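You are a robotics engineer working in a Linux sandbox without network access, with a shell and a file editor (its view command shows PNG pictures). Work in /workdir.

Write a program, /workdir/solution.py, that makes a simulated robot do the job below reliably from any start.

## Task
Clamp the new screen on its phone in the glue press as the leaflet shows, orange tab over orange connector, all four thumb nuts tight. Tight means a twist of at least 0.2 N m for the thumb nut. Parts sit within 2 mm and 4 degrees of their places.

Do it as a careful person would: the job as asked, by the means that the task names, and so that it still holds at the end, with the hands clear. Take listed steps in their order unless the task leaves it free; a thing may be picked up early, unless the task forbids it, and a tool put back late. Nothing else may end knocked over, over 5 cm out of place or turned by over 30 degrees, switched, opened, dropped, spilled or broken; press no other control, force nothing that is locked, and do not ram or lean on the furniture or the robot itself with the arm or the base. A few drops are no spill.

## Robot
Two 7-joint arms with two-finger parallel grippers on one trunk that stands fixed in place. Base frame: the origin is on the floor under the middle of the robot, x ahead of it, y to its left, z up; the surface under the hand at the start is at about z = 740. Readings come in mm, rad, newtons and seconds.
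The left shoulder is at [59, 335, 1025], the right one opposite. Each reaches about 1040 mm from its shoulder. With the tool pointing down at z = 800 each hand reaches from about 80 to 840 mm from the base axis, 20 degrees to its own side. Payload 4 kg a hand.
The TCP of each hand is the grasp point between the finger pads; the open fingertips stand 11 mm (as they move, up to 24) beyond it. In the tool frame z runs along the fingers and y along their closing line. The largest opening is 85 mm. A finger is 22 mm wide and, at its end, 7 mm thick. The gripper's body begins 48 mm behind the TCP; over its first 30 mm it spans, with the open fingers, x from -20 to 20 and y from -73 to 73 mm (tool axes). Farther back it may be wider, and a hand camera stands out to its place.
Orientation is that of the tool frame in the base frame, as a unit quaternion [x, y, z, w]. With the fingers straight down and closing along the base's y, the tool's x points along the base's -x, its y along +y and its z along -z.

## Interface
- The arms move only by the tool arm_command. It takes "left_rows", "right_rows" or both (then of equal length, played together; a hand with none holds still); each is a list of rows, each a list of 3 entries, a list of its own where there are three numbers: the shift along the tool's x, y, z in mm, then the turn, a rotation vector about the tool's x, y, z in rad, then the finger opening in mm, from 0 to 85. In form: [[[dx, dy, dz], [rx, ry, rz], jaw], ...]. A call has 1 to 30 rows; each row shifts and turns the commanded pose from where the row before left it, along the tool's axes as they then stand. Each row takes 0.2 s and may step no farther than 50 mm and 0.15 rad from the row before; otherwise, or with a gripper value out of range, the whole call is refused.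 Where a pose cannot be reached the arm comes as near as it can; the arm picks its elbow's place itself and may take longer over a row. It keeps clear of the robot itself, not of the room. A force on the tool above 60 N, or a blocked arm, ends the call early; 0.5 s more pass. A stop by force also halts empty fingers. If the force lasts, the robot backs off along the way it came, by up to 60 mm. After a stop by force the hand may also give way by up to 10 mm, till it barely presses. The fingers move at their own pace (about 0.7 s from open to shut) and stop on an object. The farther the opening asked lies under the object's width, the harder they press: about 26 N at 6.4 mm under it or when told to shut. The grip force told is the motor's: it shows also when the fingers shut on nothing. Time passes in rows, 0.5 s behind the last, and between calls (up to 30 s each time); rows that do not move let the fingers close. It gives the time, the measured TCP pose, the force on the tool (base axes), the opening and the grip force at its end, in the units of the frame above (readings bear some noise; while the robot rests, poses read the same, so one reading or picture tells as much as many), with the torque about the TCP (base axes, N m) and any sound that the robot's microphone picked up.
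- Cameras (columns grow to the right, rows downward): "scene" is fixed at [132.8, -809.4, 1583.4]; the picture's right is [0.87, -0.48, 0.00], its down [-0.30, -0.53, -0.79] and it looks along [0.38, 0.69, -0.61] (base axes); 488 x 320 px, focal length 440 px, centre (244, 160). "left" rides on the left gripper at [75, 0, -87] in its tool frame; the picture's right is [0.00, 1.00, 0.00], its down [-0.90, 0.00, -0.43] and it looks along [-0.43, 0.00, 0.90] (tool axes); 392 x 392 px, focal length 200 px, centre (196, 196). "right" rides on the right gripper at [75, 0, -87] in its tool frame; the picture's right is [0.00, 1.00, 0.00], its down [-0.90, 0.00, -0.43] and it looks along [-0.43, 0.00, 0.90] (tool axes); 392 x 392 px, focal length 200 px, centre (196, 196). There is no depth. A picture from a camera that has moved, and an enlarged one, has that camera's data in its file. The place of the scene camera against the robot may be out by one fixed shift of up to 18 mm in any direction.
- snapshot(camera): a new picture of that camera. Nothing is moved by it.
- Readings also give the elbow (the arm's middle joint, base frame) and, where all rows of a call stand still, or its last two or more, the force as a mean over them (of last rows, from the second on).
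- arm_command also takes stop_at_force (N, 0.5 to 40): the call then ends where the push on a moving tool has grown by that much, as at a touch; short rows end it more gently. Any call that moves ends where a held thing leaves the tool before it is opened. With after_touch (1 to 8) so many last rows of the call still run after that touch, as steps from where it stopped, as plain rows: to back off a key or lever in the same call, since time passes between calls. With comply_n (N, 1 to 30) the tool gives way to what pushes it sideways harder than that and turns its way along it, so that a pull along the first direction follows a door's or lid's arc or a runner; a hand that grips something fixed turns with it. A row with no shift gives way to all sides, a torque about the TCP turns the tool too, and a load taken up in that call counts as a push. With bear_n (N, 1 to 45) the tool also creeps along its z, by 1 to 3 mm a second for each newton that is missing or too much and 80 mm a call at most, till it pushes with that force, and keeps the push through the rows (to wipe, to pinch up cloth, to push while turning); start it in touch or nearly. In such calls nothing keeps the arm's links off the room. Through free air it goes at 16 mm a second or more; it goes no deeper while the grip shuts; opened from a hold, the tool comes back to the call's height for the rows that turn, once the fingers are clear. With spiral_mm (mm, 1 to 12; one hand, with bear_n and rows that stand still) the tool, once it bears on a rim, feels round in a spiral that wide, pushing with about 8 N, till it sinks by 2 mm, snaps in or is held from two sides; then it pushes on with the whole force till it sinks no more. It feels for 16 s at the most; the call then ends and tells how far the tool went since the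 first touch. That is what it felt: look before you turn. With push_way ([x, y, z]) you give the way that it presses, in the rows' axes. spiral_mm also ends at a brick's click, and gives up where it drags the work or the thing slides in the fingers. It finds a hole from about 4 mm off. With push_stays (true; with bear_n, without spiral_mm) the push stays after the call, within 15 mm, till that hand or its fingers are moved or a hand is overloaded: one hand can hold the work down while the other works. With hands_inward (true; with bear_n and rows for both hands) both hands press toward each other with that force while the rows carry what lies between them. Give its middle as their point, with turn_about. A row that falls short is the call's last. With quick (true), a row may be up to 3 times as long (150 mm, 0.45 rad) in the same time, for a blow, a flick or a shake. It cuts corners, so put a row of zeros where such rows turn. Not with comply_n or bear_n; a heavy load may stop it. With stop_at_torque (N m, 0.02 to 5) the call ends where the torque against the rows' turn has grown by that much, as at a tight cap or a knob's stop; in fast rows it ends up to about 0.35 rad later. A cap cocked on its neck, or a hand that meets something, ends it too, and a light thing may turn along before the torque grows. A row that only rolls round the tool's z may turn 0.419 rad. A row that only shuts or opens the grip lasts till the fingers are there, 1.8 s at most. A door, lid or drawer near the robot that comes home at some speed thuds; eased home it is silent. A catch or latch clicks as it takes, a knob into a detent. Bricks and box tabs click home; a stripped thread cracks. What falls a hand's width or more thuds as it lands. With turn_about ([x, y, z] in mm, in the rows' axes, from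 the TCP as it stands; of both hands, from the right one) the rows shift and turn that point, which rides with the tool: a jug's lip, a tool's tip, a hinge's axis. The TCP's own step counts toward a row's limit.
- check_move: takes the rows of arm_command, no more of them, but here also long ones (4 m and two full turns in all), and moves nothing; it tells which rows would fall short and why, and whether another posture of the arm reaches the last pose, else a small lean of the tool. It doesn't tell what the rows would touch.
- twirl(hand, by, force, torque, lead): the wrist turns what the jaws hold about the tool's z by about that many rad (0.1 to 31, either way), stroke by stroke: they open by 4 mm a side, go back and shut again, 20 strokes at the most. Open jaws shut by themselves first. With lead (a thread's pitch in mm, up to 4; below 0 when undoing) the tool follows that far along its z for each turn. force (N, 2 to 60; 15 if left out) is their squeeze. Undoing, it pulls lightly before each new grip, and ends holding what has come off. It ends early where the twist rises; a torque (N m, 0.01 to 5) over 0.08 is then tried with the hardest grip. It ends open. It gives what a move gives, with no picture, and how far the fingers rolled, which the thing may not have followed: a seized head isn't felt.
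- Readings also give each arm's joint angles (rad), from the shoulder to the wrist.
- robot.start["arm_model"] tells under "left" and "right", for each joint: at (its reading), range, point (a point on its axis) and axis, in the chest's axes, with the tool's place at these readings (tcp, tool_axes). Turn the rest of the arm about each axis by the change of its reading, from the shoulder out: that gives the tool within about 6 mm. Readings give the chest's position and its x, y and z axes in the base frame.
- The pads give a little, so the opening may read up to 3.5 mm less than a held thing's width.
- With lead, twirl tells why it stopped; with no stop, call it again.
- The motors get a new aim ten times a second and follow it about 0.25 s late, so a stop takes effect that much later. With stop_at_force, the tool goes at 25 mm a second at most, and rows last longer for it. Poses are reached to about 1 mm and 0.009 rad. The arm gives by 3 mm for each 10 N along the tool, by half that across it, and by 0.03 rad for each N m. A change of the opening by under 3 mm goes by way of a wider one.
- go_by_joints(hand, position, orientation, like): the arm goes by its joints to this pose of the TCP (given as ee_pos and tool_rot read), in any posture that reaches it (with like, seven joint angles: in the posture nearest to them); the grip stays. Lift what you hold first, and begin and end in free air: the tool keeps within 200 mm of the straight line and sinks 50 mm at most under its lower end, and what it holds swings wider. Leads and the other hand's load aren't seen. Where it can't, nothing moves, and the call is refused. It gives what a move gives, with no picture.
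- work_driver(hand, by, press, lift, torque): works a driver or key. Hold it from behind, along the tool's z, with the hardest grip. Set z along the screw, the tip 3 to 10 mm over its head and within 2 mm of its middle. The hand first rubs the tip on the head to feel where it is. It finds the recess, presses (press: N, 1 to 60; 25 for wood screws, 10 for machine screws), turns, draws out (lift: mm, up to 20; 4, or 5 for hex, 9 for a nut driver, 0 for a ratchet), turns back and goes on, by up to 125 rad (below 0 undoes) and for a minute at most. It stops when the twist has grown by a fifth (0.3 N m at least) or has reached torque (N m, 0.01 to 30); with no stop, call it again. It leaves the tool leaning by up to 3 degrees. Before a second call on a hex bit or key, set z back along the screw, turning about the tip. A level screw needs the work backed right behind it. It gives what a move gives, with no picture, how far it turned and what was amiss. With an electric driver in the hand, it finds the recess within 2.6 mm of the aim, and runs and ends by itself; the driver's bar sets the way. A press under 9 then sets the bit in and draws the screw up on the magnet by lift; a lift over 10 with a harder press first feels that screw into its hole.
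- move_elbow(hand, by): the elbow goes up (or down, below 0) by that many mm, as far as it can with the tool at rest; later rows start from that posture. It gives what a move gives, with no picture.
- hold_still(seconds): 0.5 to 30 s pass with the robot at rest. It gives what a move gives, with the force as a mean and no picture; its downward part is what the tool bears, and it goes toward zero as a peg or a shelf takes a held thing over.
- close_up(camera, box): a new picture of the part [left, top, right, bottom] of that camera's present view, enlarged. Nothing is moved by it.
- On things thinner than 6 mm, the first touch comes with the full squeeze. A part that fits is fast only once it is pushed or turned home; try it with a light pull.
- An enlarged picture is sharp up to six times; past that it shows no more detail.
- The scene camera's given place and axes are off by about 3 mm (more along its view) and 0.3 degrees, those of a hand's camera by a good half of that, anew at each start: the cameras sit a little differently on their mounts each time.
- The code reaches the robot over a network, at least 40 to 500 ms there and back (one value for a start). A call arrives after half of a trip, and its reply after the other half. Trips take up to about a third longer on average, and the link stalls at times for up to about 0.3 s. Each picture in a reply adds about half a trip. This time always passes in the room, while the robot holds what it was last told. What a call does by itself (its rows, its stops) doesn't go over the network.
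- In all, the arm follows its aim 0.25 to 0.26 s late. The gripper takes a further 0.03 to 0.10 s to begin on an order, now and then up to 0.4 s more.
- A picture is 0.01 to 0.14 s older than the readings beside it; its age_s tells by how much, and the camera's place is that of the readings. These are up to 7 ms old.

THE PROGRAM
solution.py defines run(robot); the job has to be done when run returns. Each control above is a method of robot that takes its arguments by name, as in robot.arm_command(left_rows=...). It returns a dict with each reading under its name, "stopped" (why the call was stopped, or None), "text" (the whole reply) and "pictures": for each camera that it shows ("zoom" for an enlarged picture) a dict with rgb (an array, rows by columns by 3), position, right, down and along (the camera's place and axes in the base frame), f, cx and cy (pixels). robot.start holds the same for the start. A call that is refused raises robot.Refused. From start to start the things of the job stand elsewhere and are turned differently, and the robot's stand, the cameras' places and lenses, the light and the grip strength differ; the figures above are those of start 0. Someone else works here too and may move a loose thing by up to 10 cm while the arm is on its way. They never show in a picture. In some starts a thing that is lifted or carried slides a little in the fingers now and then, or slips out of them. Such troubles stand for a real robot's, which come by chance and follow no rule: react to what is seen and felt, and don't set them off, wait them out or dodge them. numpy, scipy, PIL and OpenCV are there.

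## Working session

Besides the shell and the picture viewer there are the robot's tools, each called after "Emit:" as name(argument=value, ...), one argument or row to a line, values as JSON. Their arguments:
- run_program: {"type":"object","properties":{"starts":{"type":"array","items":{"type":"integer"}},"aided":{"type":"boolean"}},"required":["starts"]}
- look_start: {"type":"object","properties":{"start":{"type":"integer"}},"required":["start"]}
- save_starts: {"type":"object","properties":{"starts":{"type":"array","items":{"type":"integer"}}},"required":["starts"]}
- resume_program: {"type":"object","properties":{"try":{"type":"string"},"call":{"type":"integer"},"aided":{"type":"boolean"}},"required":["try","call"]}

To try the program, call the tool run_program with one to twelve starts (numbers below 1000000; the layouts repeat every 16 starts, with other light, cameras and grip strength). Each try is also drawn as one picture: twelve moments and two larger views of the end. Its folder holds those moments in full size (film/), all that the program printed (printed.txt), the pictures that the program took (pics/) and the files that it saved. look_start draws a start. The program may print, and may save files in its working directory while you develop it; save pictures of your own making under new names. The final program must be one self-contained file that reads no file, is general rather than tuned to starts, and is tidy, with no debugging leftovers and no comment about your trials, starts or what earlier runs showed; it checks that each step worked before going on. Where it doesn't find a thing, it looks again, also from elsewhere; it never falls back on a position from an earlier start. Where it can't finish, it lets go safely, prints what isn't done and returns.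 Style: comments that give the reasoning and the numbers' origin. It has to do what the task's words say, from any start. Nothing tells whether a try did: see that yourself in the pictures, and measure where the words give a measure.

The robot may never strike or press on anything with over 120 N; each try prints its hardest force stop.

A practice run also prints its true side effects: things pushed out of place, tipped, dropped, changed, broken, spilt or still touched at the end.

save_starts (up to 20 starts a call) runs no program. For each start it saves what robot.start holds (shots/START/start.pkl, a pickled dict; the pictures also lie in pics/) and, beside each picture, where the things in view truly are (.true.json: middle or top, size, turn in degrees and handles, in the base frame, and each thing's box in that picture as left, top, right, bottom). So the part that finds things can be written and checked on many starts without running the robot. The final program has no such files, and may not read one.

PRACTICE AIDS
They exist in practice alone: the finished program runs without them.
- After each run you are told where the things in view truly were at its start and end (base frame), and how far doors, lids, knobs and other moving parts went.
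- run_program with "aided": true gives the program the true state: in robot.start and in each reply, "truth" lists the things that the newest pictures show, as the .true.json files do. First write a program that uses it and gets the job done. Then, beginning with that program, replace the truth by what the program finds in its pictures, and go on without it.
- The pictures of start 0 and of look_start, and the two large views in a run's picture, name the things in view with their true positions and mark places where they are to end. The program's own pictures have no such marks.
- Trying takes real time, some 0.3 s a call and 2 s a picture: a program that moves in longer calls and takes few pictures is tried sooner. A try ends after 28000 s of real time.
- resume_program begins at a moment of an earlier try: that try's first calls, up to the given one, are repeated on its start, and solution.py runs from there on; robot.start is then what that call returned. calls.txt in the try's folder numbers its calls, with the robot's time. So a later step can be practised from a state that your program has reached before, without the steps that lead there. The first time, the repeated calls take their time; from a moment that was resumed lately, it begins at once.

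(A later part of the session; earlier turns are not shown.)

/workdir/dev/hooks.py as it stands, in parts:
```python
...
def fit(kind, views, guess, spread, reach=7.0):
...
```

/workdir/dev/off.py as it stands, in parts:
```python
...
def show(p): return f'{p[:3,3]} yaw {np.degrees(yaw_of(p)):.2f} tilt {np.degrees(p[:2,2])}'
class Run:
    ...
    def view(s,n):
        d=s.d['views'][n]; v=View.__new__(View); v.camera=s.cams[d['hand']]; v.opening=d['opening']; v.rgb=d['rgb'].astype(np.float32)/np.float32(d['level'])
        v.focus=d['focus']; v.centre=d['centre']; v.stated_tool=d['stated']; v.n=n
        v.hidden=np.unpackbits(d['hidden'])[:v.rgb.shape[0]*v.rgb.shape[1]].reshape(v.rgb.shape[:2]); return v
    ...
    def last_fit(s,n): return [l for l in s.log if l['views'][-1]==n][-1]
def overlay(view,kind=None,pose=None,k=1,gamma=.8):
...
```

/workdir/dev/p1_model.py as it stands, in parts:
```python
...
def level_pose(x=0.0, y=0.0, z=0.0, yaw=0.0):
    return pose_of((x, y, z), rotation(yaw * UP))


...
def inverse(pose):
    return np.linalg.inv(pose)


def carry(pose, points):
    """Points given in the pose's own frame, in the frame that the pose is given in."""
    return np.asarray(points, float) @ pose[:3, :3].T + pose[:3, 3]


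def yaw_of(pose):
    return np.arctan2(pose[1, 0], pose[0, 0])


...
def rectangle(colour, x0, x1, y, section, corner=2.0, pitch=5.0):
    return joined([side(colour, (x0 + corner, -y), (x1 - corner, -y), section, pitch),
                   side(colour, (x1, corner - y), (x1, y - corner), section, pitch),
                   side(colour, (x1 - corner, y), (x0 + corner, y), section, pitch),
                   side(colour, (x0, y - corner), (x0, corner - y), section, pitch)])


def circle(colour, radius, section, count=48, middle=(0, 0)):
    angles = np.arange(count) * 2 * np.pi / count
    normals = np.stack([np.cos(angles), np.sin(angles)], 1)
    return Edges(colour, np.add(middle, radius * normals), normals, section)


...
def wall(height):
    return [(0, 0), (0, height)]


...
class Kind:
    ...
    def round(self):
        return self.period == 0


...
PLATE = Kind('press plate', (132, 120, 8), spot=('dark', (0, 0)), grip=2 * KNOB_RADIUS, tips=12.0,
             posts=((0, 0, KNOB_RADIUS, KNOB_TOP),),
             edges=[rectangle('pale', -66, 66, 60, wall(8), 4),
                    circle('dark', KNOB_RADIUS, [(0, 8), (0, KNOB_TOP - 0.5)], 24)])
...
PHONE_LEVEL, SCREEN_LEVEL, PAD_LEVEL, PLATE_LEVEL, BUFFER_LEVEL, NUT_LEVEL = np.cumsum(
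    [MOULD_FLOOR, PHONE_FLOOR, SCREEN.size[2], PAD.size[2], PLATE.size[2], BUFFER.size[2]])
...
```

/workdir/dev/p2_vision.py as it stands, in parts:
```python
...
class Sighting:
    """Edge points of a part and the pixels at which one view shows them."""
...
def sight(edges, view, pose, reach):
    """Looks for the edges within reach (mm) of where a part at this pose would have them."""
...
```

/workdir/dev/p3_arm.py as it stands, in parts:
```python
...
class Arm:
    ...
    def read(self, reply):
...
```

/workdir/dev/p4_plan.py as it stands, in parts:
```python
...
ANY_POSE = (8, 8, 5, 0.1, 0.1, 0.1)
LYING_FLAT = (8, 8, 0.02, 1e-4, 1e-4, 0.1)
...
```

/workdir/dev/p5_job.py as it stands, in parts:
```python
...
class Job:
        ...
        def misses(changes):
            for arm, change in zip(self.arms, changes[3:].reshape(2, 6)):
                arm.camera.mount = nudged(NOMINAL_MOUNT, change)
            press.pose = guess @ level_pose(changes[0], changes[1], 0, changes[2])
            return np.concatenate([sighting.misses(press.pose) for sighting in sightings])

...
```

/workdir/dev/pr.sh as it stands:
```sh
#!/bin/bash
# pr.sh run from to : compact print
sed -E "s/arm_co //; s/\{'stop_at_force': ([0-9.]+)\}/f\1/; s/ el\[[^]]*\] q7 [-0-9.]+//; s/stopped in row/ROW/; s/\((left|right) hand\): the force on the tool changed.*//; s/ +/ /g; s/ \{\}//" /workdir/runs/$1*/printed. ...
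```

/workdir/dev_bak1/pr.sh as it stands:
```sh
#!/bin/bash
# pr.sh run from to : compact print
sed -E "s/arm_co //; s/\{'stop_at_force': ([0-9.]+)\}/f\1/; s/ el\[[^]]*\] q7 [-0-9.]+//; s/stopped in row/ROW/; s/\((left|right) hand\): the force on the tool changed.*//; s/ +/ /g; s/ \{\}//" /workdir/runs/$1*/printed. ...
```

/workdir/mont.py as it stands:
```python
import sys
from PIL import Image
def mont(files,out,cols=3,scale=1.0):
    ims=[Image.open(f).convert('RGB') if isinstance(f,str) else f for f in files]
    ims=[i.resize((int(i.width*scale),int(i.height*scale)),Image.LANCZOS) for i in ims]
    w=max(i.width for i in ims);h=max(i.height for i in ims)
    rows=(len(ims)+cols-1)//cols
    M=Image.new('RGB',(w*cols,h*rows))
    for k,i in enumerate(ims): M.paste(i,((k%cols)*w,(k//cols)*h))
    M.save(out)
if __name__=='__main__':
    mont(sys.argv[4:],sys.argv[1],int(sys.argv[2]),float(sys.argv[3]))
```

```bash
cd /workdir; grep -n "== 11" runs/012_start0/printed.txt; n=$(grep -n "== 11" runs/012_start0/printed.txt | head -1 | cut -d: -f1); bash dev/pr.sh 012 $n $((n+45)) 190; echo ...; grep -n "#45[0-7]" runs/012_start0/printed.txt | cut -c1-220; grep -n "#42[0-6]" runs/012_start0/printed.txt | cut -c1-220
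```

```text
293:== 11 nut onto a stud call 344 t 494 real 376 cpu 19
422:== 11 nut onto a stud call 466 t 641 real 549 cpu 24
561:== 11 nut onto a stud call 596 t 808 real 754 cpu 30
685:== 11 nut onto a stud call 712 t 960 real 940 cpu 36
== 11 nut onto a stud call 344 t 494 real 376 cpu 19
 plan thumb nut [ 486.27 -239.7 ] None
 plan thumb nut [670.9 -3.65] left cost 0.00 lean 0 hold [ 0. 0. 26.31] rolls 2.07 3.84
 plan thumb nut [476.49 203.52] left cost -0.63 lean 0 hold [ 0. 0. 26.31] rolls 3.70 3.84
 plan thumb nut [640.83 201.68] left cost 0.06 lean 0 hold [-4. 0. 26.31] rolls 4.92 3.84
 #345 t496.6 r n1 p[629.8 57.2 870.3] w25.9 g0.0 F[ 0. -0.1 0.8] T[ 0.06 -0.01 0.01] 
 #346 t500.9 r n14 p[ 348.3 -476.8 1002.3] w25.9 g0.1 F[-0.8 0. 0.8] T[ 0.01 -0.03 0.02] 
 #347 t502.8 l n6 p[476.7 202.6 868.1] w36.1 g0.2 F[-0.8 0.3 -0.4] T[-0.03 -0.03 -0.03] 
 fit thumb nut v[348] [476.46 202.32 739.71] yaw -90.16 tilt [-0. -0.] share 0.98 moved [ 1.2 -0.03 0. ]
 plan thumb nut [476.46 202.32] left cost -0.68 lean 0 hold [ 0. 0. 26.31] rolls 3.70 3.84
 #349 t507.4 l n17 f6.0 p[477.6 201.8 783.7] w36.1 g0.1 F[-0.1 0.4 -1. ] T[-0.02 0.02 0. ] 
 fit thumb nut v[348, 350] [476.55 202.32 739.71] yaw -90.16 tilt [-0. 0.] share 0.97 moved [-0. 0.09 -0. ]
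 fit thumb nut v[350] [476.63 202.32 739.66] yaw -90.16 tilt [0.01 0.01] share 0.96 moved [ 0. 0.09 -0.06]
 #351 t509.7 l n6 f4 p[477.5 200.7 765.3] w36.1 g0.0 F[ 0. -0.8 0.2] T[0.01 0.01 0.01] 
 #352 t510.6 l n1 f3 p[478.2 201.5 765.4] w36.1 g0.2 F[-0.6 0.1 -0.9] T[ 0. -0.05 0.02] 
 #353 t511.4 l n1 f3 p[477.1 202. 765.7] w36.1 g0.0 F[-0.2 -0.4 -0.3] T[ 0.04 0. -0.01] 
 #354 t513.2 l n1 p[477.1 202. 765.8] w25.3 g24.9 F[ 0.3 -0.6 0.7] T[ 0. -0.01 0. ] 
 #355 t514.4 l n2 p[477.3 201.7 848. ] w25.3 g25.1 F[ 0.4 -0.9 0.5] T[ 0.02 -0.01 0.03] 
 #356 t516.5 l n6 p[723. 144.1 847.3] w25.3 g25.2 F[-0.1 -1.1 -1. ] T[0.03 0.01 0.01] 
 fit thumb nut v[357] [723.02 144.13 821.87] yaw -80.49 tilt [0.01 0.28] share 1.00 moved [0.6 0.11 0.24]
 #358 t518.3 l n4 f6.0 p[723.2 144.7 830.5] w25.3 g25.1 F[0.1 0.1 0.3] T[0. 0.03 0.01] 
 fit thumb nut v[359] [722.84 144.52 804.82] yaw -80.56 tilt [0.09 0.08] share 0.97 moved [-0.04 0.17 0.22]
 #360 t519.5 l n1 f6.0 p[720.8 143.4 828.1] w25.1 g24.1 F[-1.5 0.9 -0.6] T[ 0.03 -0.05 0.01] 
 #361 t520.4 l n1 f3 p[721.5 143.8 828.1] w25.1 g23.8 F[-0.1 -0.3 -1.1] T[ 0. -0.03 -0.01] 
 #362 t521.9 l n5 f3.0 p[721.5 143.4 825.8] w24.9 g23.8 F[-0.4 -1.4 -0.1] T[-0.04 0.03 0.02] ROW 4 
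 fit thumb nut v[363] [722.54 144.36 800.81] yaw -80.57 tilt [ 0.11 -0.24] share 0.88 moved [-0.41 1.4 -0.01]
 #364 t523.2 l n1 f6.0 p[721.8 143.9 827.8] w24.9 g23.7 F[-1.5 -2. 0.1] T[ 0.03 -0.07 0.03] 
 #365 t524.1 l n1 f6.0 p[720.9 143.5 826.6] w24.2 g21.5 F[ 0.9 -1.4 -0.3] T[-0.05 0.01 -0.01] 
 #366 t525.0 l n1 f3 p[720.9 143.6 827. ] w24.2 g21.9 F[ 1.2 -0.6 0.5] T[-0.03 0.01 0.04] 
 #367 t525.8 l n1 f3 p[720.8 143.5 827. ] w24.2 g22.5 F[ 1. -2.3 -1. ] T[-0.04 -0.04 -0.01] 
 #368 t526.7 l n1 f3 p[720.9 143.8 827.1] w24.2 g21.9 F[ 2.4 -1.9 -1.3] T[-0.06 -0.05 -0.01] 
 #369 t527.7 l n1 f3 p[720.3 144.7 827.3] w24.2 g21.8 F[0.5 0.4 1. ] T[-0.06 -0.05 0. ] 
 #370 t528.8 l n1 f3 p[721.3 145.4 825.5] w24.2 g21.8 F[0.6 0.4 0. ] T[-0.02 0.02 0.01] ROW 1 
 #371 t529.7 l n1 f3 p[721.4 145.8 826. ] w24.2 g21.9 F[ 0.2 -0.6 -0.1] T[-0.03 0.02 0.02] 
 #372 t530.6 l n1 f3 p[720.4 142.7 827.2] w24.2 g21.8 F[ 0.2 -0.1 0. ] T[-0.05 0.02 0.03] 
 #373 t531.5 l n1 f3 p[720.2 142.8 826.8] w24.2 g21.4 F[-0.7 -1.2 -0.8] T[-0.03 0.02 -0.02] 
 #374 t532.3 l n1 f3 p[720.7 143.5 826.5] w24.2 g22.0 F[ 1.1 0.3 -0.7] T[ 0.01 -0.01 -0.03] 
 #375 t533.8 l n4 f3.0 p[720.5 143.5 824.3] w24.2 g22.1 F[-0.1 0.5 2.2] T[0.02 0. 0.01] 
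 fit thumb nut v[376] [718.7 142.8 800.85] yaw -80.89 tilt [1.12 0.1 ] share 0.81 moved [ 0.87 -3.22 0.03]
 #377 t535.1 l n1 f6.0 p[720.5 143.3 825.9] w24.2 g22.2 F[-0.3 -0.6 -0.2] T[ 0.01 -0.04 0.03] 
 #378 t536.0 l n1 f6.0 p[723. 144. 825.3] w24.2 g21.5 F[-0.7 0.6 -0.6] T[ 0.05 -0.04 -0.02] 
 #379 t536.8 l n1 f3 p[723.1 144.1 825.4] w24.2 g21.7 F[-0.2 0.2 0.6] T[0.04 0. 0.06] 
 #380 t538.1 l n4 f3.0 p[723.1 144.1 823.6] w24.2 g21.4 F[-0.3 0.5 -0.1] T[0.07 0. 0.01] ROW 3 
 fit thumb nut v[381] [722.77 144.07 800.81] yaw -80.39 tilt [0.23 0.18] share 0.88 moved [-0.31 1.18 -0. ]
 #382 t539.5 l n1 f6.0 p[723.8 144.2 829.2] w24.2 g21.7 F[0.1 0. 0.5] T[ 0.03 -0.03 -0.02] 
 #383 t540.4 l n1 f6.0 p[722.9 144.1 823.9] w24.2 g21.8 F[ 2.8 -1.4 -1.2] T[-0.05 -0.04 0.01] 
...
405:    #450 t611.6 arm_co l n1 {'stop_at_force': 6.0} p[722.1 144.5 824.2] w24.2 g21.5 F[ 6.2 -1.3 -1. ] T[-0.04 -0.08  0.01] el[ 423.  234. 1217.] q7 -0.735  
408:    #451 t612.5 arm_co l n1 {} p[718.8 144.7 865.8] w24.2 g21.5 F[-0.6 -0.8 -0.7] T[-0.02 -0.03 -0.01] el[ 411.  238. 1231.] q7 -0.73  
409:    #452 t614.8 arm_co l n8 {} p[519.1 -68.7 869.2] w24.2 g21.9 F[-0.1  0.7  0.3] T[-0.02  0.06 -0.04] el[ 328.  165. 1305.] q7 -0.175  
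410:    #453 t621.5 arm_co l n30 {'stop_at_force': 4} p[520.3 -69.9 778.4] w24.2 g21.0 F[0.1 0.4 0.1] T[-0.06  0.01  0.02] el[ 354.  146. 1263.] q7 -0.197  
411:    #454 t623.7 arm_co l n7 {'stop_at_force': 4} p[520.6 -70.4 764.5] w24.2 g21.8 F[0.3 1.3 0.6] T[ 0.01  0.06 -0.02] el[ 356.  142. 1256.] q7 -0.199 stopped in row 7 (left hand): the force on the tool changed by as 
412:    #455 t624.8 arm_co l n1 {} p[520.6 -70.5 764.5] w32.0 g0.0 F[ 0.1  0.2 -1. ] T[0.   0.01 0.  ] el[ 356.  142. 1256.] q7 -0.199  
413:    #456 t626.1 arm_co l n3 {} p[521.3 -71.5 868. ] w59.8 g0.0 F[-0.3 -0.2 -0.8] T[-0.01 -0.01 -0.01] el[ 326.  161. 1300.] q7 -0.166  
414:    #457 t630.0 arm_co l n16 {} p[ 522.6  374.2 1038.7] w59.8 g0.1 F[0.6 0.6 0. ] T[-0.02  0.01  0.03] el[ 221.  321. 1414.] q7 -1.37  
376:    #421 t580.6 arm_co l n20 {'bear_n': 4} p[721.5 143.  823.4] w24.2 g22.1 F[ 2.2 -0.8  3.6] T[0.04 0.09 0.  ] el[ 444.  288. 1189.] q7 1.646  
377:    #422 t582.5 arm_co l n6 {'stop_at_force': 7} p[721.5 143.  823.4] w24.2 g21.5 F[ 4.2 -2.1 -3.1] T[-0.01 -0.07  0.01] el[ 444.  288. 1189.] q7 1.646  
378:    #423 t585.2 arm_co l n18 {'stop_at_force': 6.0} p[722.7 142.9 823.7] w24.2 g21.7 F[ 0.1 -0.4 -0.3] T[-0.06 -0.05  0.02] el[ 438.  264. 1199.] q7 0.548 stopped in row 10 (left hand): the force on the tool changed 
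379:    #424 t587.1 arm_co l n10 {'stop_at_force': 3} p[722.9 143.3 823.7] w24.2 g21.8 F[ 0.  -0.2  0.3] T[-0.01 -0.01 -0.03] el[ 432.  256. 1210.] q7 0.106 stopped in row 5 (left hand): the force on the tool changed by 
380:    #425 t589.3 arm_co l n7 {'stop_at_force': 3} p[722.9 144.1 825.1] w24.2 g21.7 F[-0.3  0.7 -0.6] T[ 0.01 -0.01  0.03] el[ 419.  235. 1220.] q7 -0.733  
381:    #426 t590.2 arm_co l n1 {'stop_at_force': 3} p[723.  144.  825.2] w24.2 g21.2 F[-0.9 -0.4 -0.6] T[0.01 0.01 0.  ] el[ 424.  235. 1213.] q7 -0.731  
```

```bash
cd /workdir; n=$(grep -n "== 6" runs/012_start0/printed.txt | head -1 | cut -d: -f1); m=$(grep -n "== 7" runs/012_start0/printed.txt | head -1 | cut -d: -f1); bash dev/pr.sh 012 $n $m 170
```

```text
== 6 plate onto the studs call 177 t 258 real 142 cpu 6
 plan press plate [ 682.02 -118.21] right cost 1.26 lean 5 hold [-2.43 4.21 36.8 ] rolls 3.15 3.05
 #178 t261.8 l n2 p[674.2 100. 860.9] w56.0 g0.1 F[-0.5 -0.4 -1.5] T[0.01 0.01 0. ] 
 #179 t264.6 l n10 p[ 389.5 370.9 1000.5] w56.0 g0.1 F[-0.5 -0.2 0.2] T[ 0. -0.01 -0.01] 
 #180 t270.1 r n20 p[ 676.7 -120.2 862.3] w34.3 g0.1 F[0.3 0.4 0.2] T[-0.01 -0.01 -0.01] 
 fit press plate v[181] [ 682.28 -118.36 739.71] yaw 79.32 tilt [-0. -0.] share 0.78 moved [-0.1 -0.29 -0. ]
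 fit press plate v[181] [ 682.29 -118.28 739.04] yaw 79.28 tilt [-0.35 -0.55] share 0.88 moved [-0.02 -0.28 -0.66]
 plan press plate [ 682.29 -118.28] right cost 1.06 lean 5 hold [-2.43 4.21 36.8 ] rolls 3.15 3.05
 #182 t274.7 r n15 f6.0 p[ 677.4 -119.8 788.6] w33.9 g0.2 F[-0.8 -0.4 0.5] T[-0.03 0.01 -0.01] 
 fit press plate v[181, 183] [ 682.61 -118.53 739.71] yaw 79.39 tilt [-0. -0.] share 0.70 moved [-0.19 -0.35 -0.01]
 fit press plate v[181, 183] [ 682.29 -118.43 738.87] yaw 79.26 tilt [-0.33 -0.55] share 0.84 moved [-0.15 -0.03 -0.17]
 fit press plate v[183] [ 682.61 -118.64 739.11] yaw 79.32 tilt [-0.29 -0.51] share 0.86 moved [-0.15 -0.35 0.24]
 #184 t277.0 r n5 f4 p[ 677.2 -120.3 775.9] w33.9 g0.0 F[-0.4 0.6 0. ] T[ 0.01 0.01 -0.04] 
 #185 t278.8 r n1 p[ 677.6 -119.6 776.2] w26.3 g25.0 F[ 0.8 -0.3 -0.2] T[-0.1 0.15 0.01] 
 TROUBLE the press plate is not in the fingers call 185
plate onto the studs: the press plate is not in the fingers
 #186 t279.9 r n1 p[ 677.4 -119.9 775.1] w34.9 g0.1 F[-0.3 0.7 0.7] T[-0.03 0.01 0. ] 
 #187 t281.0 r n2 p[ 676.4 -121.6 860.8] w59.8 g0.1 F[-0.2 -0.3 -0.4] T[ 0.02 0. -0.04] 
 #188 t283.6 r n9 p[ 635.7 -314.4 1038.8] w59.8 g0.0 F[-0.3 0.8 0.2] T[-0.02 -0.02 0.02] 
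 #191 t286.4 r n8 p[ 350.5 -479.8 998.8] w59.8 g0.1 F[ 0.1 -0.1 0.6] T[-0.05 0.04 0. ] 
 #192 t291.4 l n21 p[ 634.5 -20.2 1039.1] w60.3 g0.0 F[ 0. -0.2 -0.5] T[ 0.01 -0.02 0.03] 
 #195 t294.2 l n7 p[ 634.4 275.9 1040.7] w60.3 g0.0 F[-0.4 -0.2 -0.3] T[ 0.01 -0.02 -0.01] 
 fit press plate v[194, 190, 193] [ 682.34 -116.84 739.71] yaw 79.15 tilt [-0. -0.] share 0.83 moved [-0.13 1.41 -0. ]
 fit rubber buffer v[193, 194, 189] [591.49 -6.9 739.71] yaw -90.16 tilt [0. 0.] share 0.67 moved [-0.1 0.49 -0. ]
 fit rubber buffer v[193, 194, 189] [546.54 4.66 739.71] yaw -90.16 tilt [0. 0.] share 0.71 moved [ 0.14 0.14 -0. ]
 fit rubber buffer v[193, 194, 197] [540.94 57.34 739.71] yaw -90.16 tilt [ 0. -0.] share 0.81 moved [ 0.32 0.61 -0. ]
 fit rubber buffer v[190, 189, 193] [ 645.2 -222.9 739.71] yaw -90.16 tilt [-0. -0.] share 1.00 moved [-0.1 0.2 -0. ]
 fit thumb nut v[189, 190, 193] [ 486.27 -239.7 739.71] yaw -90.16 tilt [ 0. -0.] share 1.00 moved [-0.3 0.67 -0. ]
 fit thumb nut v[193, 194, 190] [670.9 -3.65 739.71] yaw -90.16 tilt [ 0. -0.] share 0.79 moved [ 3.66 -1.09 0. ]
 fit thumb nut v[196, 194, 193] [476.49 203.52 739.71] yaw -90.16 tilt [-0. -0.] share 1.00 moved [ 1.82 -0.84 -0. ]
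 fit thumb nut v[197, 196, 194] [640.83 201.68 739.71] yaw -90.16 tilt [-0. -0.] share 0.93 moved [ 2.32 -0.17 0. ]
== 6 plate onto the studs call 197 t 294 real 176 cpu 10
 plan press plate [ 682.34 -116.84] right cost 1.18 lean 5 hold [-3.44 3.44 36.8 ] rolls 3.41 3.31
 #198 t299.9 l n6 p[ 390.4 370.9 1001.2] w60.3 g0.1 F[ 0.2 -0.1 0.3] T[-0.02 -0.02 0.01] 
 #199 t303.0 r n12 p[ 678.7 -119.5 859.4] w33.8 g0.1 F[0.6 0.2 0. ] T[ 0.07 0.05 -0.01] 
 fit press plate v[200] [ 682.43 -117.91 739.71] yaw 79.35 tilt [-0. -0.] share 0.70 moved [-1.04 -0.29 -0. ]
 fit press plate v[200] [ 682.5 -117.85 738.99] yaw 79.36 tilt [-0.48 -0.37] share 0.87 moved [-0.97 -0.35 -0.71]
 plan press plate [ 682.5 -117.85] right cost 1.05 lean 5 hold [-3.44 3.44 36.8 ] rolls 3.42 3.31
 #201 t307.4 r n15 f6.0 p[ 678.3 -121.2 787.1] w33.8 g0.1 F[-0.1 -0.2 -0.2] T[-0.03 0.05 0.01] 
 fit press plate v[200, 202] [ 682.39 -117.99 739.7 ] yaw 79.32 tilt [-0. 0.] share 0.69 moved [-0.15 0.08 -0.01]
 fit press plate v[200, 202] [ 682.4 -117.94 738.89] yaw 79.35 tilt [-0.3 -0.48] share 0.88 moved [-0.1 0.08 -0.1 ]
 fit press plate v[202] [ 682.3 -117.97 738.91] yaw 79.35 tilt [-0.31 -0.44] share 0.88 moved [-0.05 0.09 0.01]
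 #203 t309.6 r n4 f4 p[ 678.2 -120.9 775.6] w33.8 g0.0 F[-0.5 0. -0.5] T[ 0.01 -0.01 -0.02] 
 #204 t310.6 r n1 p[ 678.1 -121. 775.5] w24.8 g24.3 F[-0.8 0.1 0.4] T[ 0.01 0.05 -0.02] 
 #205 t311.7 r n2 p[ 677.3 -120.3 851.6] w24.8 g24.1 F[ 0.3 0.2 -3.1] T[ 0. 0. -0.04] 
 #206 t314.0 r n5 p[669.8 97.8 851. ] w24.8 g24.3 F[ 0.3 -0.5 -1.6] T[ 0.03 -0.05 -0.02] 
 fit press plate v[207] [673.49 101.47 814.58] yaw 89.88 tilt [ 0.16 -0.21] share 0.87 moved [ 0.08 -0.15 -0.06]
 #208 t315.6 r n3 f6.0 p[670.2 96.6 840.4] w24.8 g24.0 F[-1.1 -0.2 -1. ] T[0. 0. 0.02] 
 fit press plate v[209] [673.99 100.21 803.97] yaw 89.78 tilt [ 0.15 -0.23] share 0.82 moved [0.02 0.13 0.04]
 #210 t316.8 r n1 f6.0 p[671.5 96.2 838.5] w24.8 g24.0 F[-0.1 0.7 -1.4] T[0. 0.01 0. ] 
 #211 t317.7 r n1 f3 p[671.5 96.3 839. ] w24.8 g24.4 F[-0.1 0.8 -1.6] T[-0.03 0.02 -0.02] 
 #212 t319.2 r n4 f3.0 p[672.1 97. 835.5] w24.8 g24.1 F[-0.5 -0.3 -0.7] T[-0.04 0.01 0.01] 
 #213 t321.7 r n18 f6 p[672.2 97.1 827.7] w24.8 g24.4 F[-1.9 -1.9 -0.4] T[ 0.07 -0.08 0.01] ROW 9 
 #214 t323.0 r n3 f6.0 p[671.3 97.4 839.2] w24.8 g24.2 F[ 0.3 -0.4 -1.9] T[-0.02 -0.01 0.03] 
 fit press plate v[215] [675.02 101.12 802.54] yaw 89.81 tilt [ 0.14 -0.38] share 0.83 moved [ 0.04 -0.19 0.11]
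 #216 t324.3 r n1 f6.0 p[670.1 97.2 838. ] w24.8 g24.0 F[ 0. -1.1 -1.4] T[ 0.03 -0.09 0.01] 
 #217 t325.2 r n1 f3 p[671. 96.8 838.5] w24.8 g24.7 F[ 0.1 0.1 -2.4] T[ 0.02 0.01 -0.02] 
 #218 t326.7 r n4 f3.0 p[671.5 97.2 834.4] w24.8 g23.6 F[-0.3 -0.3 -1.5] T[-0.02 0.02 -0.01] 
 #219 t331.1 r n17 f6 p[672.1 96.9 812.6] w24.8 g23.9 F[-0.3 -0.6 -2.1] T[0.02 0.05 0.05] ROW 17 
 #220 t332.3 r n1 p[672.2 96.9 812.8] w32.5 g0.0 F[-0.3 0.9 0.1] T[-0.02 -0.01 0.01] 
 #221 t333.3 r n1 p[672. 97.6 827.9] w32.5 g0.0 F[-0.8 -0.1 -0.9] T[-0.02 0.01 -0.02] 
 fit press plate v[222] [676.15 100.94 776.23] yaw 89.97 tilt [ 0.25 -0.56] share 0.82 moved [ 0.61 -1.16 0.51]
 -> press plate [-0.61 1.16 24.51] [676.15 100.94 776.23] yaw 89.97 tilt [ 0.25 -0.56]
== 7 buffer onto a stud call 222 t 333 real 218 cpu 12
```

```bash
cd /workdir; cat > dev/t9.py <<'E'
exec(open('/workdir/dev/off.py').read().split("if __name__")[0])
R=Run('012')
ims=[]
for n in (181,183,200,202,222):
    v=R.view(n); l=R.last_fit(n)
    flat=level_pose(*l['pose'][:2,3],739.71 if n!=222 else 751.71+PLATE_LEVEL,yaw_of(l['pose']))
    pose,share=fit(PLATE,[v],flat,LYING_FLAT,2)
    eye=carry(inverse(pose),v.pose[:3,3])
    print(n,show(pose),share,'eye',eye, 'mm/px',np.linalg.norm(eye)/v.focus)
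    for e in PLATE.edges:
        s=sight(e,v,pose,1.5); m=s.misses(pose); p=s.points
        if e.colour=='pale':
            for nm,sel in (('+x',p[:,0]>65),('-x',p[:,0]<-65),('+y',p[:,1]>59),('-y',p[:,1]<-59)):
                if sel.any(): print('   ',nm,sel.sum(),'z',set(p[sel,2]),np.round(np.percentile(m[sel],[10,50,90]),2))
        else:
            print('    knob',[(int(np.degrees(np.arctan2(q[1],q[0]))),q[2],round(a,1)) for q,a in zip(p,m)])
    ims.append(overlay(v,PLATE,pose,1))
mont(ims[:2]+ims[4:],'/workdir/pics/m1.png',3,1)
E
python3 dev/t9.py | sed 's/np.float64//g'
```

```text
181 [ 682.27 -118.37  739.71] yaw 79.32 tilt [-0.  0.] 0.7476635514018691 eye [ 31.48 -53.93 215.17] mm/px 0.5702405919491073
    +x 23 z {(8.0)} [-0.08  0.    0.11]
    -x 13 z {(8.0)} [0.54 0.89 1.21]
    +y 20 z {(8.0)} [0.29 0.5  0.69]
    -y 25 z {(8.0)} [-0.04  0.05  0.11]
    knob [(0, (8.0), (0.0)), (14, (8.0), (-0.5)), (29, (31.5), (-0.7)), (44, (31.5), (-0.4)), (59, (31.5), (-0.3)), (75, (31.5), (-0.1)), (90, (31.5), (-0.0)), (105, (31.5), (0.1)), (119, (31.5), (0.1)), (135, (31.5), (0.1)), (150, (31.5), (0.0)), (165, (31.5), (-0.0)), (180, (31.5), (-0.2)), (-165, (31.5), (-0.4)), (-150, (31.5), (-0.6)), (-135, (8.0), (-0.3)), (-120, (8.0), (0.2)), (-105, (8.0), (0.7)), (-90, (8.0), (0.9)), (-75, (8.0), (1.1)), (-59, (8.0), (1.2)), (-45, (8.0), (1.1)), (-30, (8.0), (0.8)), (-15, (8.0), (0.5))]
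183 [ 682.61 -118.71  739.71] yaw 79.36 tilt [-0.  0.] 0.6938775510204082 eye [ 31.2  -54.59 142.07] mm/px 0.5129248846832145
    +x 23 z {(8.0)} [-0.02  0.01  0.08]
    -x 11 z {(8.0)} [0.83 1.05 1.39]
    +y 15 z {(8.0)} [0.28 0.7  1.  ]
    -y 25 z {(8.0)} [-0.02  0.02  0.1 ]
    knob [(0, (8.0), (0.8)), (14, (8.0), (-0.1)), (29, (31.5), (-0.5)), (44, (31.5), (-0.3)), (59, (31.5), (-0.1)), (75, (31.5), (0.0)), (90, (31.5), (0.2)), (105, (31.5), (0.3)), (119, (31.5), (0.2)), (135, (31.5), (0.2)), (150, (31.5), (0.2)), (165, (31.5), (0.2)), (180, (31.5), (0.0)), (-165, (31.5), (-0.1)), (-150, (31.5), (-0.4)), (-135, (8.0), (0.1)), (-120, (8.0), (0.9)), (-15, (8.0), (1.5))]
200 [ 682.41 -117.91  739.71] yaw 79.35 tilt [-0. -0.] 0.7037037037037037 eye [ 46.65 -45.74 211.66] mm/px 0.5844636452870259
    +x 23 z {(8.0)} [-0.03  0.01  0.17]
    -x 14 z {(8.0)} [0.66 0.78 1.08]
    +y 20 z {(8.0)} [0.41 0.53 0.77]
    -y 25 z {(8.0)} [-0.    0.02  0.08]
    knob [(0, (8.0), (0.8)), (14, (8.0), (0.3)), (29, (8.0), (-0.3)), (44, (31.5), (-0.5)), (59, (31.5), (-0.3)), (75, (31.5), (-0.1)), (90, (31.5), (0.0)), (105, (31.5), (0.0)), (119, (31.5), (0.1)), (135, (31.5), (0.1)), (150, (31.5), (0.1)), (165, (31.5), (-0.0)), (180, (31.5), (-0.1)), (-165, (31.5), (-0.3)), (-150, (31.5), (-0.5)), (-135, (31.5), (-0.7)), (-120, (8.0), (-0.4)), (-105, (8.0), (0.2)), (-90, (8.0), (0.7)), (-75, (8.0), (1.0)), (-59, (8.0), (1.2)), (-45, (8.0), (1.3)), (-30, (8.0), (1.2)), (-15, (8.0), (1.1))]
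202 [ 682.18 -118.03  739.71] yaw 79.33 tilt [-0.  0.] 0.64 eye [ 42.79 -45.48 140.58] mm/px 0.5232050534913874
    +x 23 z {(8.0)} [-0.04  0.    0.16]
    -x 13 z {(8.0)} [1.02 1.08 1.51]
    +y 16 z {(8.0)} [0.55 0.68 1.12]
    -y 24 z {(8.0)} [-0.03  0.01  0.16]
    knob [(0, (8.0), (1.4)), (14, (8.0), (0.7)), (29, (8.0), (-0.1)), (44, (31.5), (-0.3)), (59, (31.5), (-0.1)), (75, (31.5), (0.2)), (90, (31.5), (0.3)), (105, (31.5), (0.4)), (119, (31.5), (0.4)), (135, (31.5), (0.5)), (150, (31.5), (0.4)), (165, (31.5), (0.3)), (180, (31.5), (0.2)), (-165, (31.5), (0.0)), (-150, (31.5), (-0.2)), (-135, (31.5), (-0.5)), (-120, (8.0), (0.0)), (-105, (8.0), (0.8)), (-90, (8.0), (1.4))]
222 [676.23 101.06 775.71] yaw 89.99 tilt [ 0. -0.] 0.68 eye [ 44.14 -45.37 145.16] mm/px 0.5181992117555616
    +x 23 z {(8.0)} [-0.08 -0.01  0.15]
    -x 10 z {(8.0)} [-0.04  0.08  0.21]
    +y 15 z {(8.0)} [-0.81 -0.47  0.4 ]
    -y 25 z {(8.0)} [-0.18 -0.08  0.09]
    knob [(14, (8.0), (1.4)), (29, (8.0), (0.3)), (44, (31.5), (-0.7)), (59, (31.5), (-0.7)), (75, (31.5), (-0.7)), (90, (31.5), (-0.7)), (105, (31.5), (-0.7)), (119, (31.5), (-0.7)), (135, (31.5), (-0.7)), (150, (31.5), (-0.7)), (165, (31.5), (-0.7)), (180, (31.5), (-0.6)), (-165, (31.5), (-0.5)), (-150, (31.5), (-0.5)), (-135, (31.5), (-0.5)), (-120, (8.0), (0.7))]
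```

View /workdir/pics/m1.png

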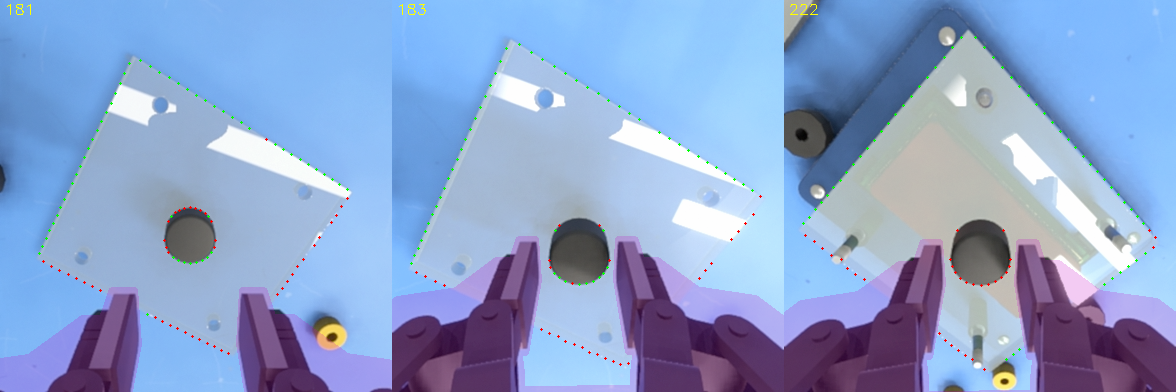

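```bash
cd /workdir; python3 - <<'E'
import json,glob
f=glob.glob('shots/0/pics/*scene*.true.json')[0]
d=json.load(open(f))
for t in (d if isinstance(d,list) else d.get('things',d)):
    print({k:v for k,v in t.items() if k!='box'})
E
n=$(grep -n "== 4" runs/012_start0/printed.txt | head -1 | cut -d: -f1); m=$(grep -n "== 5" runs/012_start0/printed.txt | head -1 | cut -d: -f1); bash dev/pr.sh 012 $n $m 170
n=$(grep -n "== 7" runs/012_start0/printed.txt | head -1 | cut -d: -f1); m=$(grep -n "== 8" runs/012_start0/printed.txt | head -1 | cut -d: -f1); bash dev/pr.sh 012 $n $m 170; grep -e "->" runs/012_start0/printed.txt
```

```text
{'name': 'phone mould', 'centre': [782.0, 179.0, 748.0], 'size': [126.0, 60.0, 10.0], 'yaw': -89.0, 'tilt': 3, 'foot_top_z': [740.0, 756.0]}
{'name': 'open phone', 'centre': [640.0, 315.0, 757.0], 'size': [116.0, 52.0, 8.0], 'yaw': -90.0, 'tilt': 0, 'foot_top_z': [753.0, 761.0]}
{'name': 'replacement screen', 'centre': [550.0, 316.0, 754.0], 'size': [113.0, 49.0, 3.0], 'yaw': -90.0, 'tilt': 0, 'foot_top_z': [753.0, 756.0]}
{'name': 'pressure pad', 'centre': [549.0, 129.0, 744.0], 'size': [112.0, 48.0, 9.0], 'yaw': 171.0, 'tilt': 0, 'foot_top_z': [740.0, 749.0]}
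{'name': 'press plate', 'centre': [683.0, -119.0, 756.0], 'size': [132.0, 120.0, 32.0], 'yaw': -100.0, 'tilt': 0, 'foot_top_z': [740.0, 772.0]}
{'name': 'rubber buffer', 'centre': [592.0, -8.0, 745.0], 'size': [18.0, 18.0, 10.0], 'yaw': -31.0, 'tilt': 0, 'foot_top_z': [740.0, 750.0]}
{'name': 'rubber buffer', 'centre': [546.0, 4.0, 745.0], 'size': [18.0, 18.0, 10.0], 'yaw': 49.0, 'tilt': 0, 'foot_top_z': [740.0, 750.0]}
{'name': 'rubber buffer', 'centre': [646.0, -223.0, 745.0], 'size': [18.0, 18.0, 10.0], 'yaw': 11.0, 'tilt': 0, 'foot_top_z': [740.0, 750.0]}
{'name': 'rubber buffer', 'centre': [541.0, 57.0, 745.0], 'size': [18.0, 18.0, 10.0], 'yaw': 112.0, 'tilt': 0, 'foot_top_z': [740.0, 750.0]}
{'name': 'thumb nut', 'centre': [477.0, 202.0, 747.0], 'size': [26.0, 26.0, 14.0], 'yaw': 96.0, 'tilt': 0, 'foot_top_z': [740.0, 754.0]}
{'name': 'thumb nut', 'centre': [641.0, 201.0, 747.0], 'size': [26.0, 26.0, 14.0], 'yaw': -168.0, 'tilt': 0, 'foot_top_z': [740.0, 754.0]}
{'name': 'thumb nut', 'centre': [487.0, -241.0, 747.0], 'size': [26.0, 26.0, 14.0], 'yaw': 176.0, 'tilt': 0, 'foot_top_z': [740.0, 754.0]}
{'name': 'thumb nut', 'centre': [671.0, -5.0, 747.0], 'size': [26.0, 26.0, 14.0], 'yaw': -110.0, 'tilt': 0, 'foot_top_z': [740.0, 754.0]}
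{'name': 'screen parts board', 'centre': [640.0, 315.0, 746.0], 'size': [160.0, 270.0, 13.0], 'yaw': -90.0, 'tilt': 0, 'foot_top_z': [740.0, 753.0]}
== 4 pad onto the screen call 156 t 231 real 112 cpu 3
 plan pressure pad [549.01 129.43] left cost -0.16 lean 0 hold [ 0. 0. 23.24] rolls 3.37 1.92
 #157 t232.5 l n2 p[662.2 135.7 860.9] w58.0 g0.0 F[ 0.8 -0.6 -0.5] T[-0.03 0.02 0.03] 
 #158 t235.1 l n10 p[549.1 129.2 860.1] w58.0 g0.1 F[-0.5 0.6 0.2] T[-0.01 -0.04 -0.02] 
 fit pressure pad v[159] [548.16 129.13 739.71] yaw 170.91 tilt [-0. 0.] share 0.86 moved [ 0.8 0.43 -0. ]
 fit pressure pad v[159] [547.99 129.18 737.99] yaw 170.80 tilt [-0.22 -0.36] share 1.00 moved [ 0.97 0.41 -1.72]
 plan pressure pad [547.99 129.18] left cost -0.31 lean 0 hold [ 0. 0. 23.24] rolls 3.37 1.92
 #160 t239.9 l n18 f6.0 p[546.5 128.9 773.3] w58.0 g0.0 F[-0.4 -0.6 -0.4] T[ 0.03 -0.01 0. ] 
 fit pressure pad v[159, 161] [548.93 128.99 739.7 ] yaw 170.78 tilt [-0. 0.] share 0.94 moved [-0.95 0.04 -0.01]
 fit pressure pad v[161] [548.72 128.9 739.17] yaw 170.81 tilt [ 0.12 -0.05] share 1.00 moved [ 0.2 0.12 -0.53]
 #162 t241.8 l n4 f4 p[548.1 129.2 763.3] w58.0 g0.0 F[ 0.3 -0.3 -0.5] T[0.02 0.02 0.01] 
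 #163 t242.6 l n1 f3 p[548.3 129. 763.7] w58.0 g0.0 F[ 0.6 0.5 -0.4] T[-0.02 -0.02 -0.02] 
 #164 t243.7 l n1 p[548.9 129. 763.8] w48.0 g20.9 F[ 0.7 -1.2 1.9] T[-0.06 -0.1 0.03] 
 #165 t245.0 l n2 p[548.6 128.4 839. ] w48.0 g21.4 F[0.8 0.3 0.1] T[ 0. -0.03 0. ] 
 #166 t247.7 l n10 p[674.9 100.4 839. ] w48.0 g21.1 F[-0.3 -0.2 -0.6] T[0. 0.02 0. ] 
 fit pressure pad v[167] [675. 100.47 814.9 ] yaw 89.91 tilt [ 0.11 -0.32] share 1.00 moved [ 0.21 0.15 -0.77]
 #168 t250.6 l n9 f6.0 p[674.6 100.9 795. ] w48.0 g21.7 F[-0.5 -1.3 1.1] T[-0.02 0.02 0.01] 
 fit pressure pad v[169] [674.1 100.56 770.51] yaw 89.39 tilt [ 0.12 -0.27] share 1.00 moved [-0.05 0.02 0.15]
 #170 t251.8 l n1 f6.0 p[674.3 100.2 793.1] w48.0 g20.7 F[-0.7 0.7 0.5] T[ 0.02 -0.01 -0.02] 
 #171 t252.7 l n1 f3 p[675.4 99.9 793.2] w48.0 g21.2 F[ 0.2 0.2 -0.6] T[-0.01 -0.02 -0.01] 
 #172 t253.5 l n1 f3 p[674.4 100.5 793.1] w48.0 g20.7 F[0.3 0.3 0.3] T[-0.01 0. 0. ] 
 #173 t254.4 l n1 f3 p[674.4 99.7 792.8] w48.0 g21.6 F[-0.1 -0.3 -0.4] T[ 0.03 -0.06 0. ] 
 #174 t256.2 l n4 f3.0 p[674.8 99.4 791.5] w48.0 g21.0 F[-0.3 0.3 1.4] T[-0.02 0.01 0.02] ROW 4 
 #175 t257.3 l n1 p[674.8 99.4 791.4] w56.0 g0.0 F[0. 0.7 1.8] T[-0.01 -0.01 0. ] 
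 #176 t258.2 l n1 p[674.3 99.9 808.1] w56.0 g0.1 F[ 0.5 0.5 -0.4] T[-0.04 -0.01 -0.02] 
 fit pressure pad v[177] [674.65 99.64 766.92] yaw 89.53 tilt [-0.02 -0.3 ] share 1.00 moved [-0.34 -0.13 -0.19]
 -> pressure pad [ 0.7 -0.33 15.21] [674.65 99.64 766.92] yaw 89.53 tilt [-0.02 -0.3 ]
== 5 make room round the press call 177 t 258 real 140 cpu 4
== 7 buffer onto a stud call 222 t 333 real 218 cpu 12
 plan rubber buffer [591.49 -6.9 ] left cost -0.11 lean 0 hold [ 0. 0. 25.99] rolls 4.75 3.14
 plan rubber buffer [546.54 4.66] left cost -0.13 lean 0 hold [ 0. 0. 25.99] rolls 4.78 3.14
 plan rubber buffer [540.94 57.34] left cost -0.24 lean 0 hold [ 0. 0. 25.99] rolls 4.70 3.14
 plan rubber buffer [ 645.2 -222.9] right cost 2.30 lean 20 hold [ 1.01 -3.78 28.3 ] rolls 3.22 3.14
 #223 t335.9 r n1 p[672.7 96.9 869.1] w32.5 g0.1 F[ 0.4 0.3 -0.5] T[ 0.01 0.03 -0.02] 
 #224 t340.2 r n15 p[ 351.6 -479.9 1000.5] w32.5 g0.1 F[ 0.6 -0.1 -0.5] T[-0.01 0.02 0. ] 
 #225 t342.7 l n9 p[542.7 57.8 868.4] w28.0 g0.0 F[0.7 0.2 0.3] T[0.01 0.03 0.04] 
 fit rubber buffer v[226] [540.83 56.95 739.71] yaw -90.16 tilt [0. 0.] share 1.00 moved [ 0.39 -0.11 -0. ]
 plan rubber buffer [540.83 56.95] left cost -0.25 lean 0 hold [ 0. 0. 25.99] rolls 4.44 3.14
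 #227 t344.4 l n2 p[542.3 57.6 868.9] w28.0 g0.1 F[ 0.1 0.6 -1. ] T[0.01 0.02 0.02] 
 #228 t348.7 l n18 f6.0 p[541.8 57.5 780.6] w28.0 g0.0 F[ 1. 0.5 -0.4] T[ 0.02 -0.01 -0.02] 
 fit rubber buffer v[226, 229] [540.87 56.8 739.71] yaw -90.16 tilt [0. 0.] share 1.00 moved [0.15 0.04 0. ]
 fit rubber buffer v[229] [540.92 56.51 739.68] yaw -90.16 tilt [ 0.01 -0. ] share 0.98 moved [ 0.29 0.05 -0.04]
 #230 t350.8 l n5 f4 p[541.9 57.3 766.1] w28.0 g0.1 F[ 0.5 0. -0.2] T[ 0. -0.02 0.01] 
 #231 t351.6 l n1 f3 p[541.9 57.2 766.3] w28.0 g0.1 F[0.8 0.3 0.7] T[0.02 0. 0.01] 
 #232 t352.5 l n1 f3 p[541.2 56.2 766.6] w28.0 g0.1 F[0.1 0. 0.2] T[0. 0. 0.01] 
 #233 t353.8 l n1 p[541.5 56.7 766.7] w16.3 g20.0 F[-0.1 0.5 0.4] T[-0.01 0.01 0. ] 
 #234 t354.9 l n2 p[540.9 56.5 848.4] w16.3 g19.8 F[-0.1 -0.3 -0.4] T[-0.01 0.01 -0.01] 
 #235 t357.3 l n8 p[722.3 143.7 848.7] w16.3 g19.9 F[-0.1 0.3 -0.1] T[-0.03 0.02 -0.02] 
 fit rubber buffer v[236] [721.25 144.16 822.4 ] yaw -150.60 tilt [ 0.41 -0.07] share 1.00 moved [0.65 0.26 0.62]
 #237 t359.2 l n4 f6.0 p[722.8 144.3 830.4] w16.3 g20.0 F[ 0.3 -0.5 -0.9] T[-0.02 0.02 0.02] 
 fit rubber buffer v[238] [722.01 144.3 803.9 ] yaw -150.54 tilt [ 0.51 -0.1 ] share 1.00 moved [-0.04 0.06 0.1 ]
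 #239 t360.4 l n1 f6.0 p[721.7 144.8 828.3] w16.3 g19.4 F[-1.5 -0.6 -0.4] T[ 0.01 0. -0.01] 
 #240 t361.3 l n1 f3 p[721.8 144.8 828.2] w16.3 g20.2 F[-0.7 -0.6 0. ] T[ 0.01 0. -0.03] 
 #241 t362.1 l n1 f3 p[723. 144.6 828.1] w16.3 g20.1 F[-0.3 0. 0.3] T[-0.01 -0.02 0.01] 
 #242 t363.0 l n1 f3 p[722.8 144.4 828.2] w16.3 g20.1 F[ 0. -0.6 0.4] T[0. 0. 0.01] 
 #243 t363.9 l n1 f3 p[721.8 143.9 829. ] w16.3 g19.4 F[ 0.6 0.4 -0.1] T[ 0. -0.01 -0.02] 
 #244 t365.4 l n4 f3.0 p[721.7 144.1 824.6] w16.3 g20.2 F[-0.1 0.9 -0.1] T[-0.03 0. 0.01] 
 #245 t368.5 l n12 f6 p[722. 143.4 810.7] w16.3 g20.0 F[-1.5 0.8 5.9] T[0.04 0.11 0. ] 
 #246 t370.0 l n1 p[721.8 143.4 810.6] w26.0 g0.0 F[ 0.2 0. -0.5] T[-0.03 -0.01 0.03] 
 #247 t370.9 l n1 p[721. 143.7 823.9] w26.0 g0.1 F[ 0.5 0. -0.9] T[0.01 0.02 0. ] 
 fit rubber buffer v[248] [721.46 143.89 784.23] yaw -150.69 tilt [-0.01 -0.03] share 1.00 moved [0.28 0.2 0.52]
 -> rubber buffer [-43.69 46.35 32.52] [721.46 143.89 784.23] yaw -150.69 tilt [-0.01 -0.03]
== 8 buffer onto a stud call 248 t 371 real 252 cpu 14
   -> screen [ 0.35 -0.46 12.8 ] [674.52  99.98 764.51] yaw -90.42 tilt [0. 0.]
   -> pressure pad [ 0.7  -0.33 15.21] [674.65  99.64 766.92] yaw 89.53 tilt [-0.02 -0.3 ]
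   -> pressure pad [ 0.7  -0.33 15.21] [674.65  99.64 766.92] yaw 89.53 tilt [-0.02 -0.3 ]
   -> press plate [-0.61  1.16 24.51] [676.15 100.94 776.23] yaw 89.97 tilt [ 0.25 -0.56]
   -> rubber buffer [-43.69  46.35  32.52] [721.46 143.89 784.23] yaw -150.69 tilt [-0.01 -0.03]
   -> rubber buffer [44.3  47.25 32.43] [722.11  55.91 784.14] yaw -82.49 tilt [-0.01 -0.03]
   -> rubber buffer [-44.11 -46.69  32.28] [628.42 144.58 783.99] yaw -78.07 tilt [0.01 0.03]
   -> rubber buffer [ 44.46 -46.45  32.27] [628.4   56.01 783.98] yaw -70.79 tilt [ 0.05 -0.03]
   -> thumb nut [-44.   46.5  49.1] [721.6  144.21 800.81] yaw -90.16 tilt [-0. -0.]
```

```bash
cd /workdir; cat > dev/t9.py <<'E'
exec(open('/workdir/dev/off.py').read().split("if __name__")[0])
from scipy.optimize import least_squares
R=Run('012')
ns=(181,183,200,202)
V=[R.view(n) for n in ns]
def model(q):
    a,b,h,r,z0,z1=q
    return [rectangle('pale',-a,a,b,wall(h),4),circle('dark',r,[(0,z0),(0,z1)],36)]
q=np.array([66,60,7,12.5,14,31.])
P=[level_pose(*R.last_fit(n)['pose'][:2,3],739.71,yaw_of(R.last_fit(n)['pose'])) for n in ns]
for it in range(3):
    PLATE.edges=model(q)
    P=[fit(PLATE,[v],p,LYING_FLAT,2)[0] for v,p in zip(V,P)]
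    S=[[sight(e,v,p,1.2) for e in PLATE.edges] for v,p in zip(V,P)]
    def res(x):
        a,b,h,r,z0,z1=x[:6]; out=[]
        for i,(s,p) in enumerate(zip(S,P)):
            p=p@level_pose(*x[6+3*i:8+3*i],0,x[8+3*i]/100)
            pts=s[0].points.copy(); pts[:,0]*=a/q[0]; pts[:,1]*=b/q[1]; pts[:,2]*=h/q[2]
            out.append(Sighting(s[0].view,pts,s[0].pixels,s[0].normals,s[0].scale,0).misses(p))
            pts=s[1].points.copy(); pts[:,:2]*=r/q[3]; pts[:,2]=np.where(pts[:,2]>22,z1,z0)
            out.append(Sighting(s[1].view,pts,s[1].pixels,s[1].normals,s[1].scale,0).misses(p))
        return np.concatenate(out+[(x[:2]-(66,60))*PRI])
    PRI=float(sys.argv[1])
    o=least_squares(res,np.r_[q,np.zeros(12)],loss='cauchy',f_scale=.15); q=o.x[:6]
    print(q,np.median(abs(o.fun)))
PLATE.edges=model(q)
for v,p in zip(V,P):
    a,s=fit(PLATE,[v],p,LYING_FLAT,2); b,t=fit(PLATE,[v],p,ANY_POSE,2); print(show(a),round(s,2),'|',show(b),round(t,2))
for n in (207,209,215,222):
    l=R.last_fit(n); b,t=fit(PLATE,[R.view(n)],l['guess'],l['spread'],3); print(n,show(b),round(t,2),'was',show(l['pose']))
E
python3 dev/t9.py 0.3; python3 dev/t9.py 30
```

```text
[65.85 59.87  7.24 12.64 16.39 30.32] 0.06004462289401385
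[65.84 59.86  7.26 12.66 16.45 30.29] 0.0553326627733232
[65.84 59.86  7.27 12.66 16.45 30.29] 0.055390199478706485
[ 682.47 -118.14  739.71] yaw 79.33 tilt [ 0. -0.] 0.98 | [ 682.43 -118.12  739.69] yaw 79.35 tilt [ 0.2  -0.27] 0.99
[ 682.8  -118.47  739.72] yaw 79.35 tilt [ 0. -0.] 0.99 | [ 682.78 -118.46  739.76] yaw 79.39 tilt [ 0.08 -0.36] 0.98
[ 682.64 -117.74  739.71] yaw 79.39 tilt [ 0. -0.] 0.97 | [ 682.62 -117.7   739.67] yaw 79.40 tilt [ 0.12 -0.28] 0.98
[ 682.46 -117.8   739.69] yaw 79.37 tilt [-0. -0.] 0.98 | [ 682.44 -117.8   739.61] yaw 79.39 tilt [ 0.1  -0.32] 0.99
207 [673.62 101.63 815.46] yaw 89.90 tilt [0.43 0.05] 0.98 was [673.49 101.47 814.58] yaw 89.88 tilt [ 0.16 -0.21]
209 [674.15 100.38 804.8 ] yaw 89.82 tilt [0.46 0.06] 0.95 was [673.99 100.21 803.97] yaw 89.78 tilt [ 0.15 -0.23]
215 [675.16 101.29 803.31] yaw 89.82 tilt [ 0.28 -0.17] 0.96 was [675.02 101.12 802.54] yaw 89.81 tilt [ 0.14 -0.38]
222 [676.17 101.14 776.94] yaw 89.92 tilt [ 0.06 -0.23] 0.96 was [676.15 100.94 776.23] yaw 89.97 tilt [ 0.25 -0.56]
[66.   60.    6.87 12.67 16.05 30.04] 0.05726013474240696
[66.   60.    6.87 12.68 16.1  30.  ] 0.05501331693837596
[66.   60.    6.88 12.69 16.1  29.99] 0.05440591899970752
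[ 682.35 -118.19  739.7 ] yaw 79.35 tilt [ 0. -0.] 0.97 | [ 682.29 -118.17  739.58] yaw 79.35 tilt [ 0.22 -0.27] 0.99
[ 682.66 -118.51  739.73] yaw 79.35 tilt [ 0. -0.] 0.98 | [ 682.64 -118.51  739.82] yaw 79.40 tilt [ 0.1  -0.35] 0.98
[ 682.53 -117.82  739.7 ] yaw 79.40 tilt [ 0. -0.] 0.97 | [ 682.49 -117.79  739.57] yaw 79.40 tilt [ 0.14 -0.28] 0.98
[ 682.35 -117.89  739.7 ] yaw 79.37 tilt [-0. -0.] 0.99 | [ 682.32 -117.88  739.67] yaw 79.39 tilt [ 0.12 -0.32] 0.99
207 [673.52 101.53 815.56] yaw 89.90 tilt [0.45 0.06] 0.98 was [673.49 101.47 814.58] yaw 89.88 tilt [ 0.16 -0.21]
209 [674.06 100.27 804.88] yaw 89.84 tilt [0.44 0.04] 0.94 was [673.99 100.21 803.97] yaw 89.78 tilt [ 0.15 -0.23]
215 [675.06 101.19 803.4 ] yaw 89.81 tilt [ 0.3  -0.17] 0.96 was [675.02 101.12 802.54] yaw 89.81 tilt [ 0.14 -0.38]
222 [676.06 101.03 776.99] yaw 89.92 tilt [ 0.08 -0.23] 0.96 was [676.15 100.94 776.23] yaw 89.97 tilt [ 0.25 -0.56]
```

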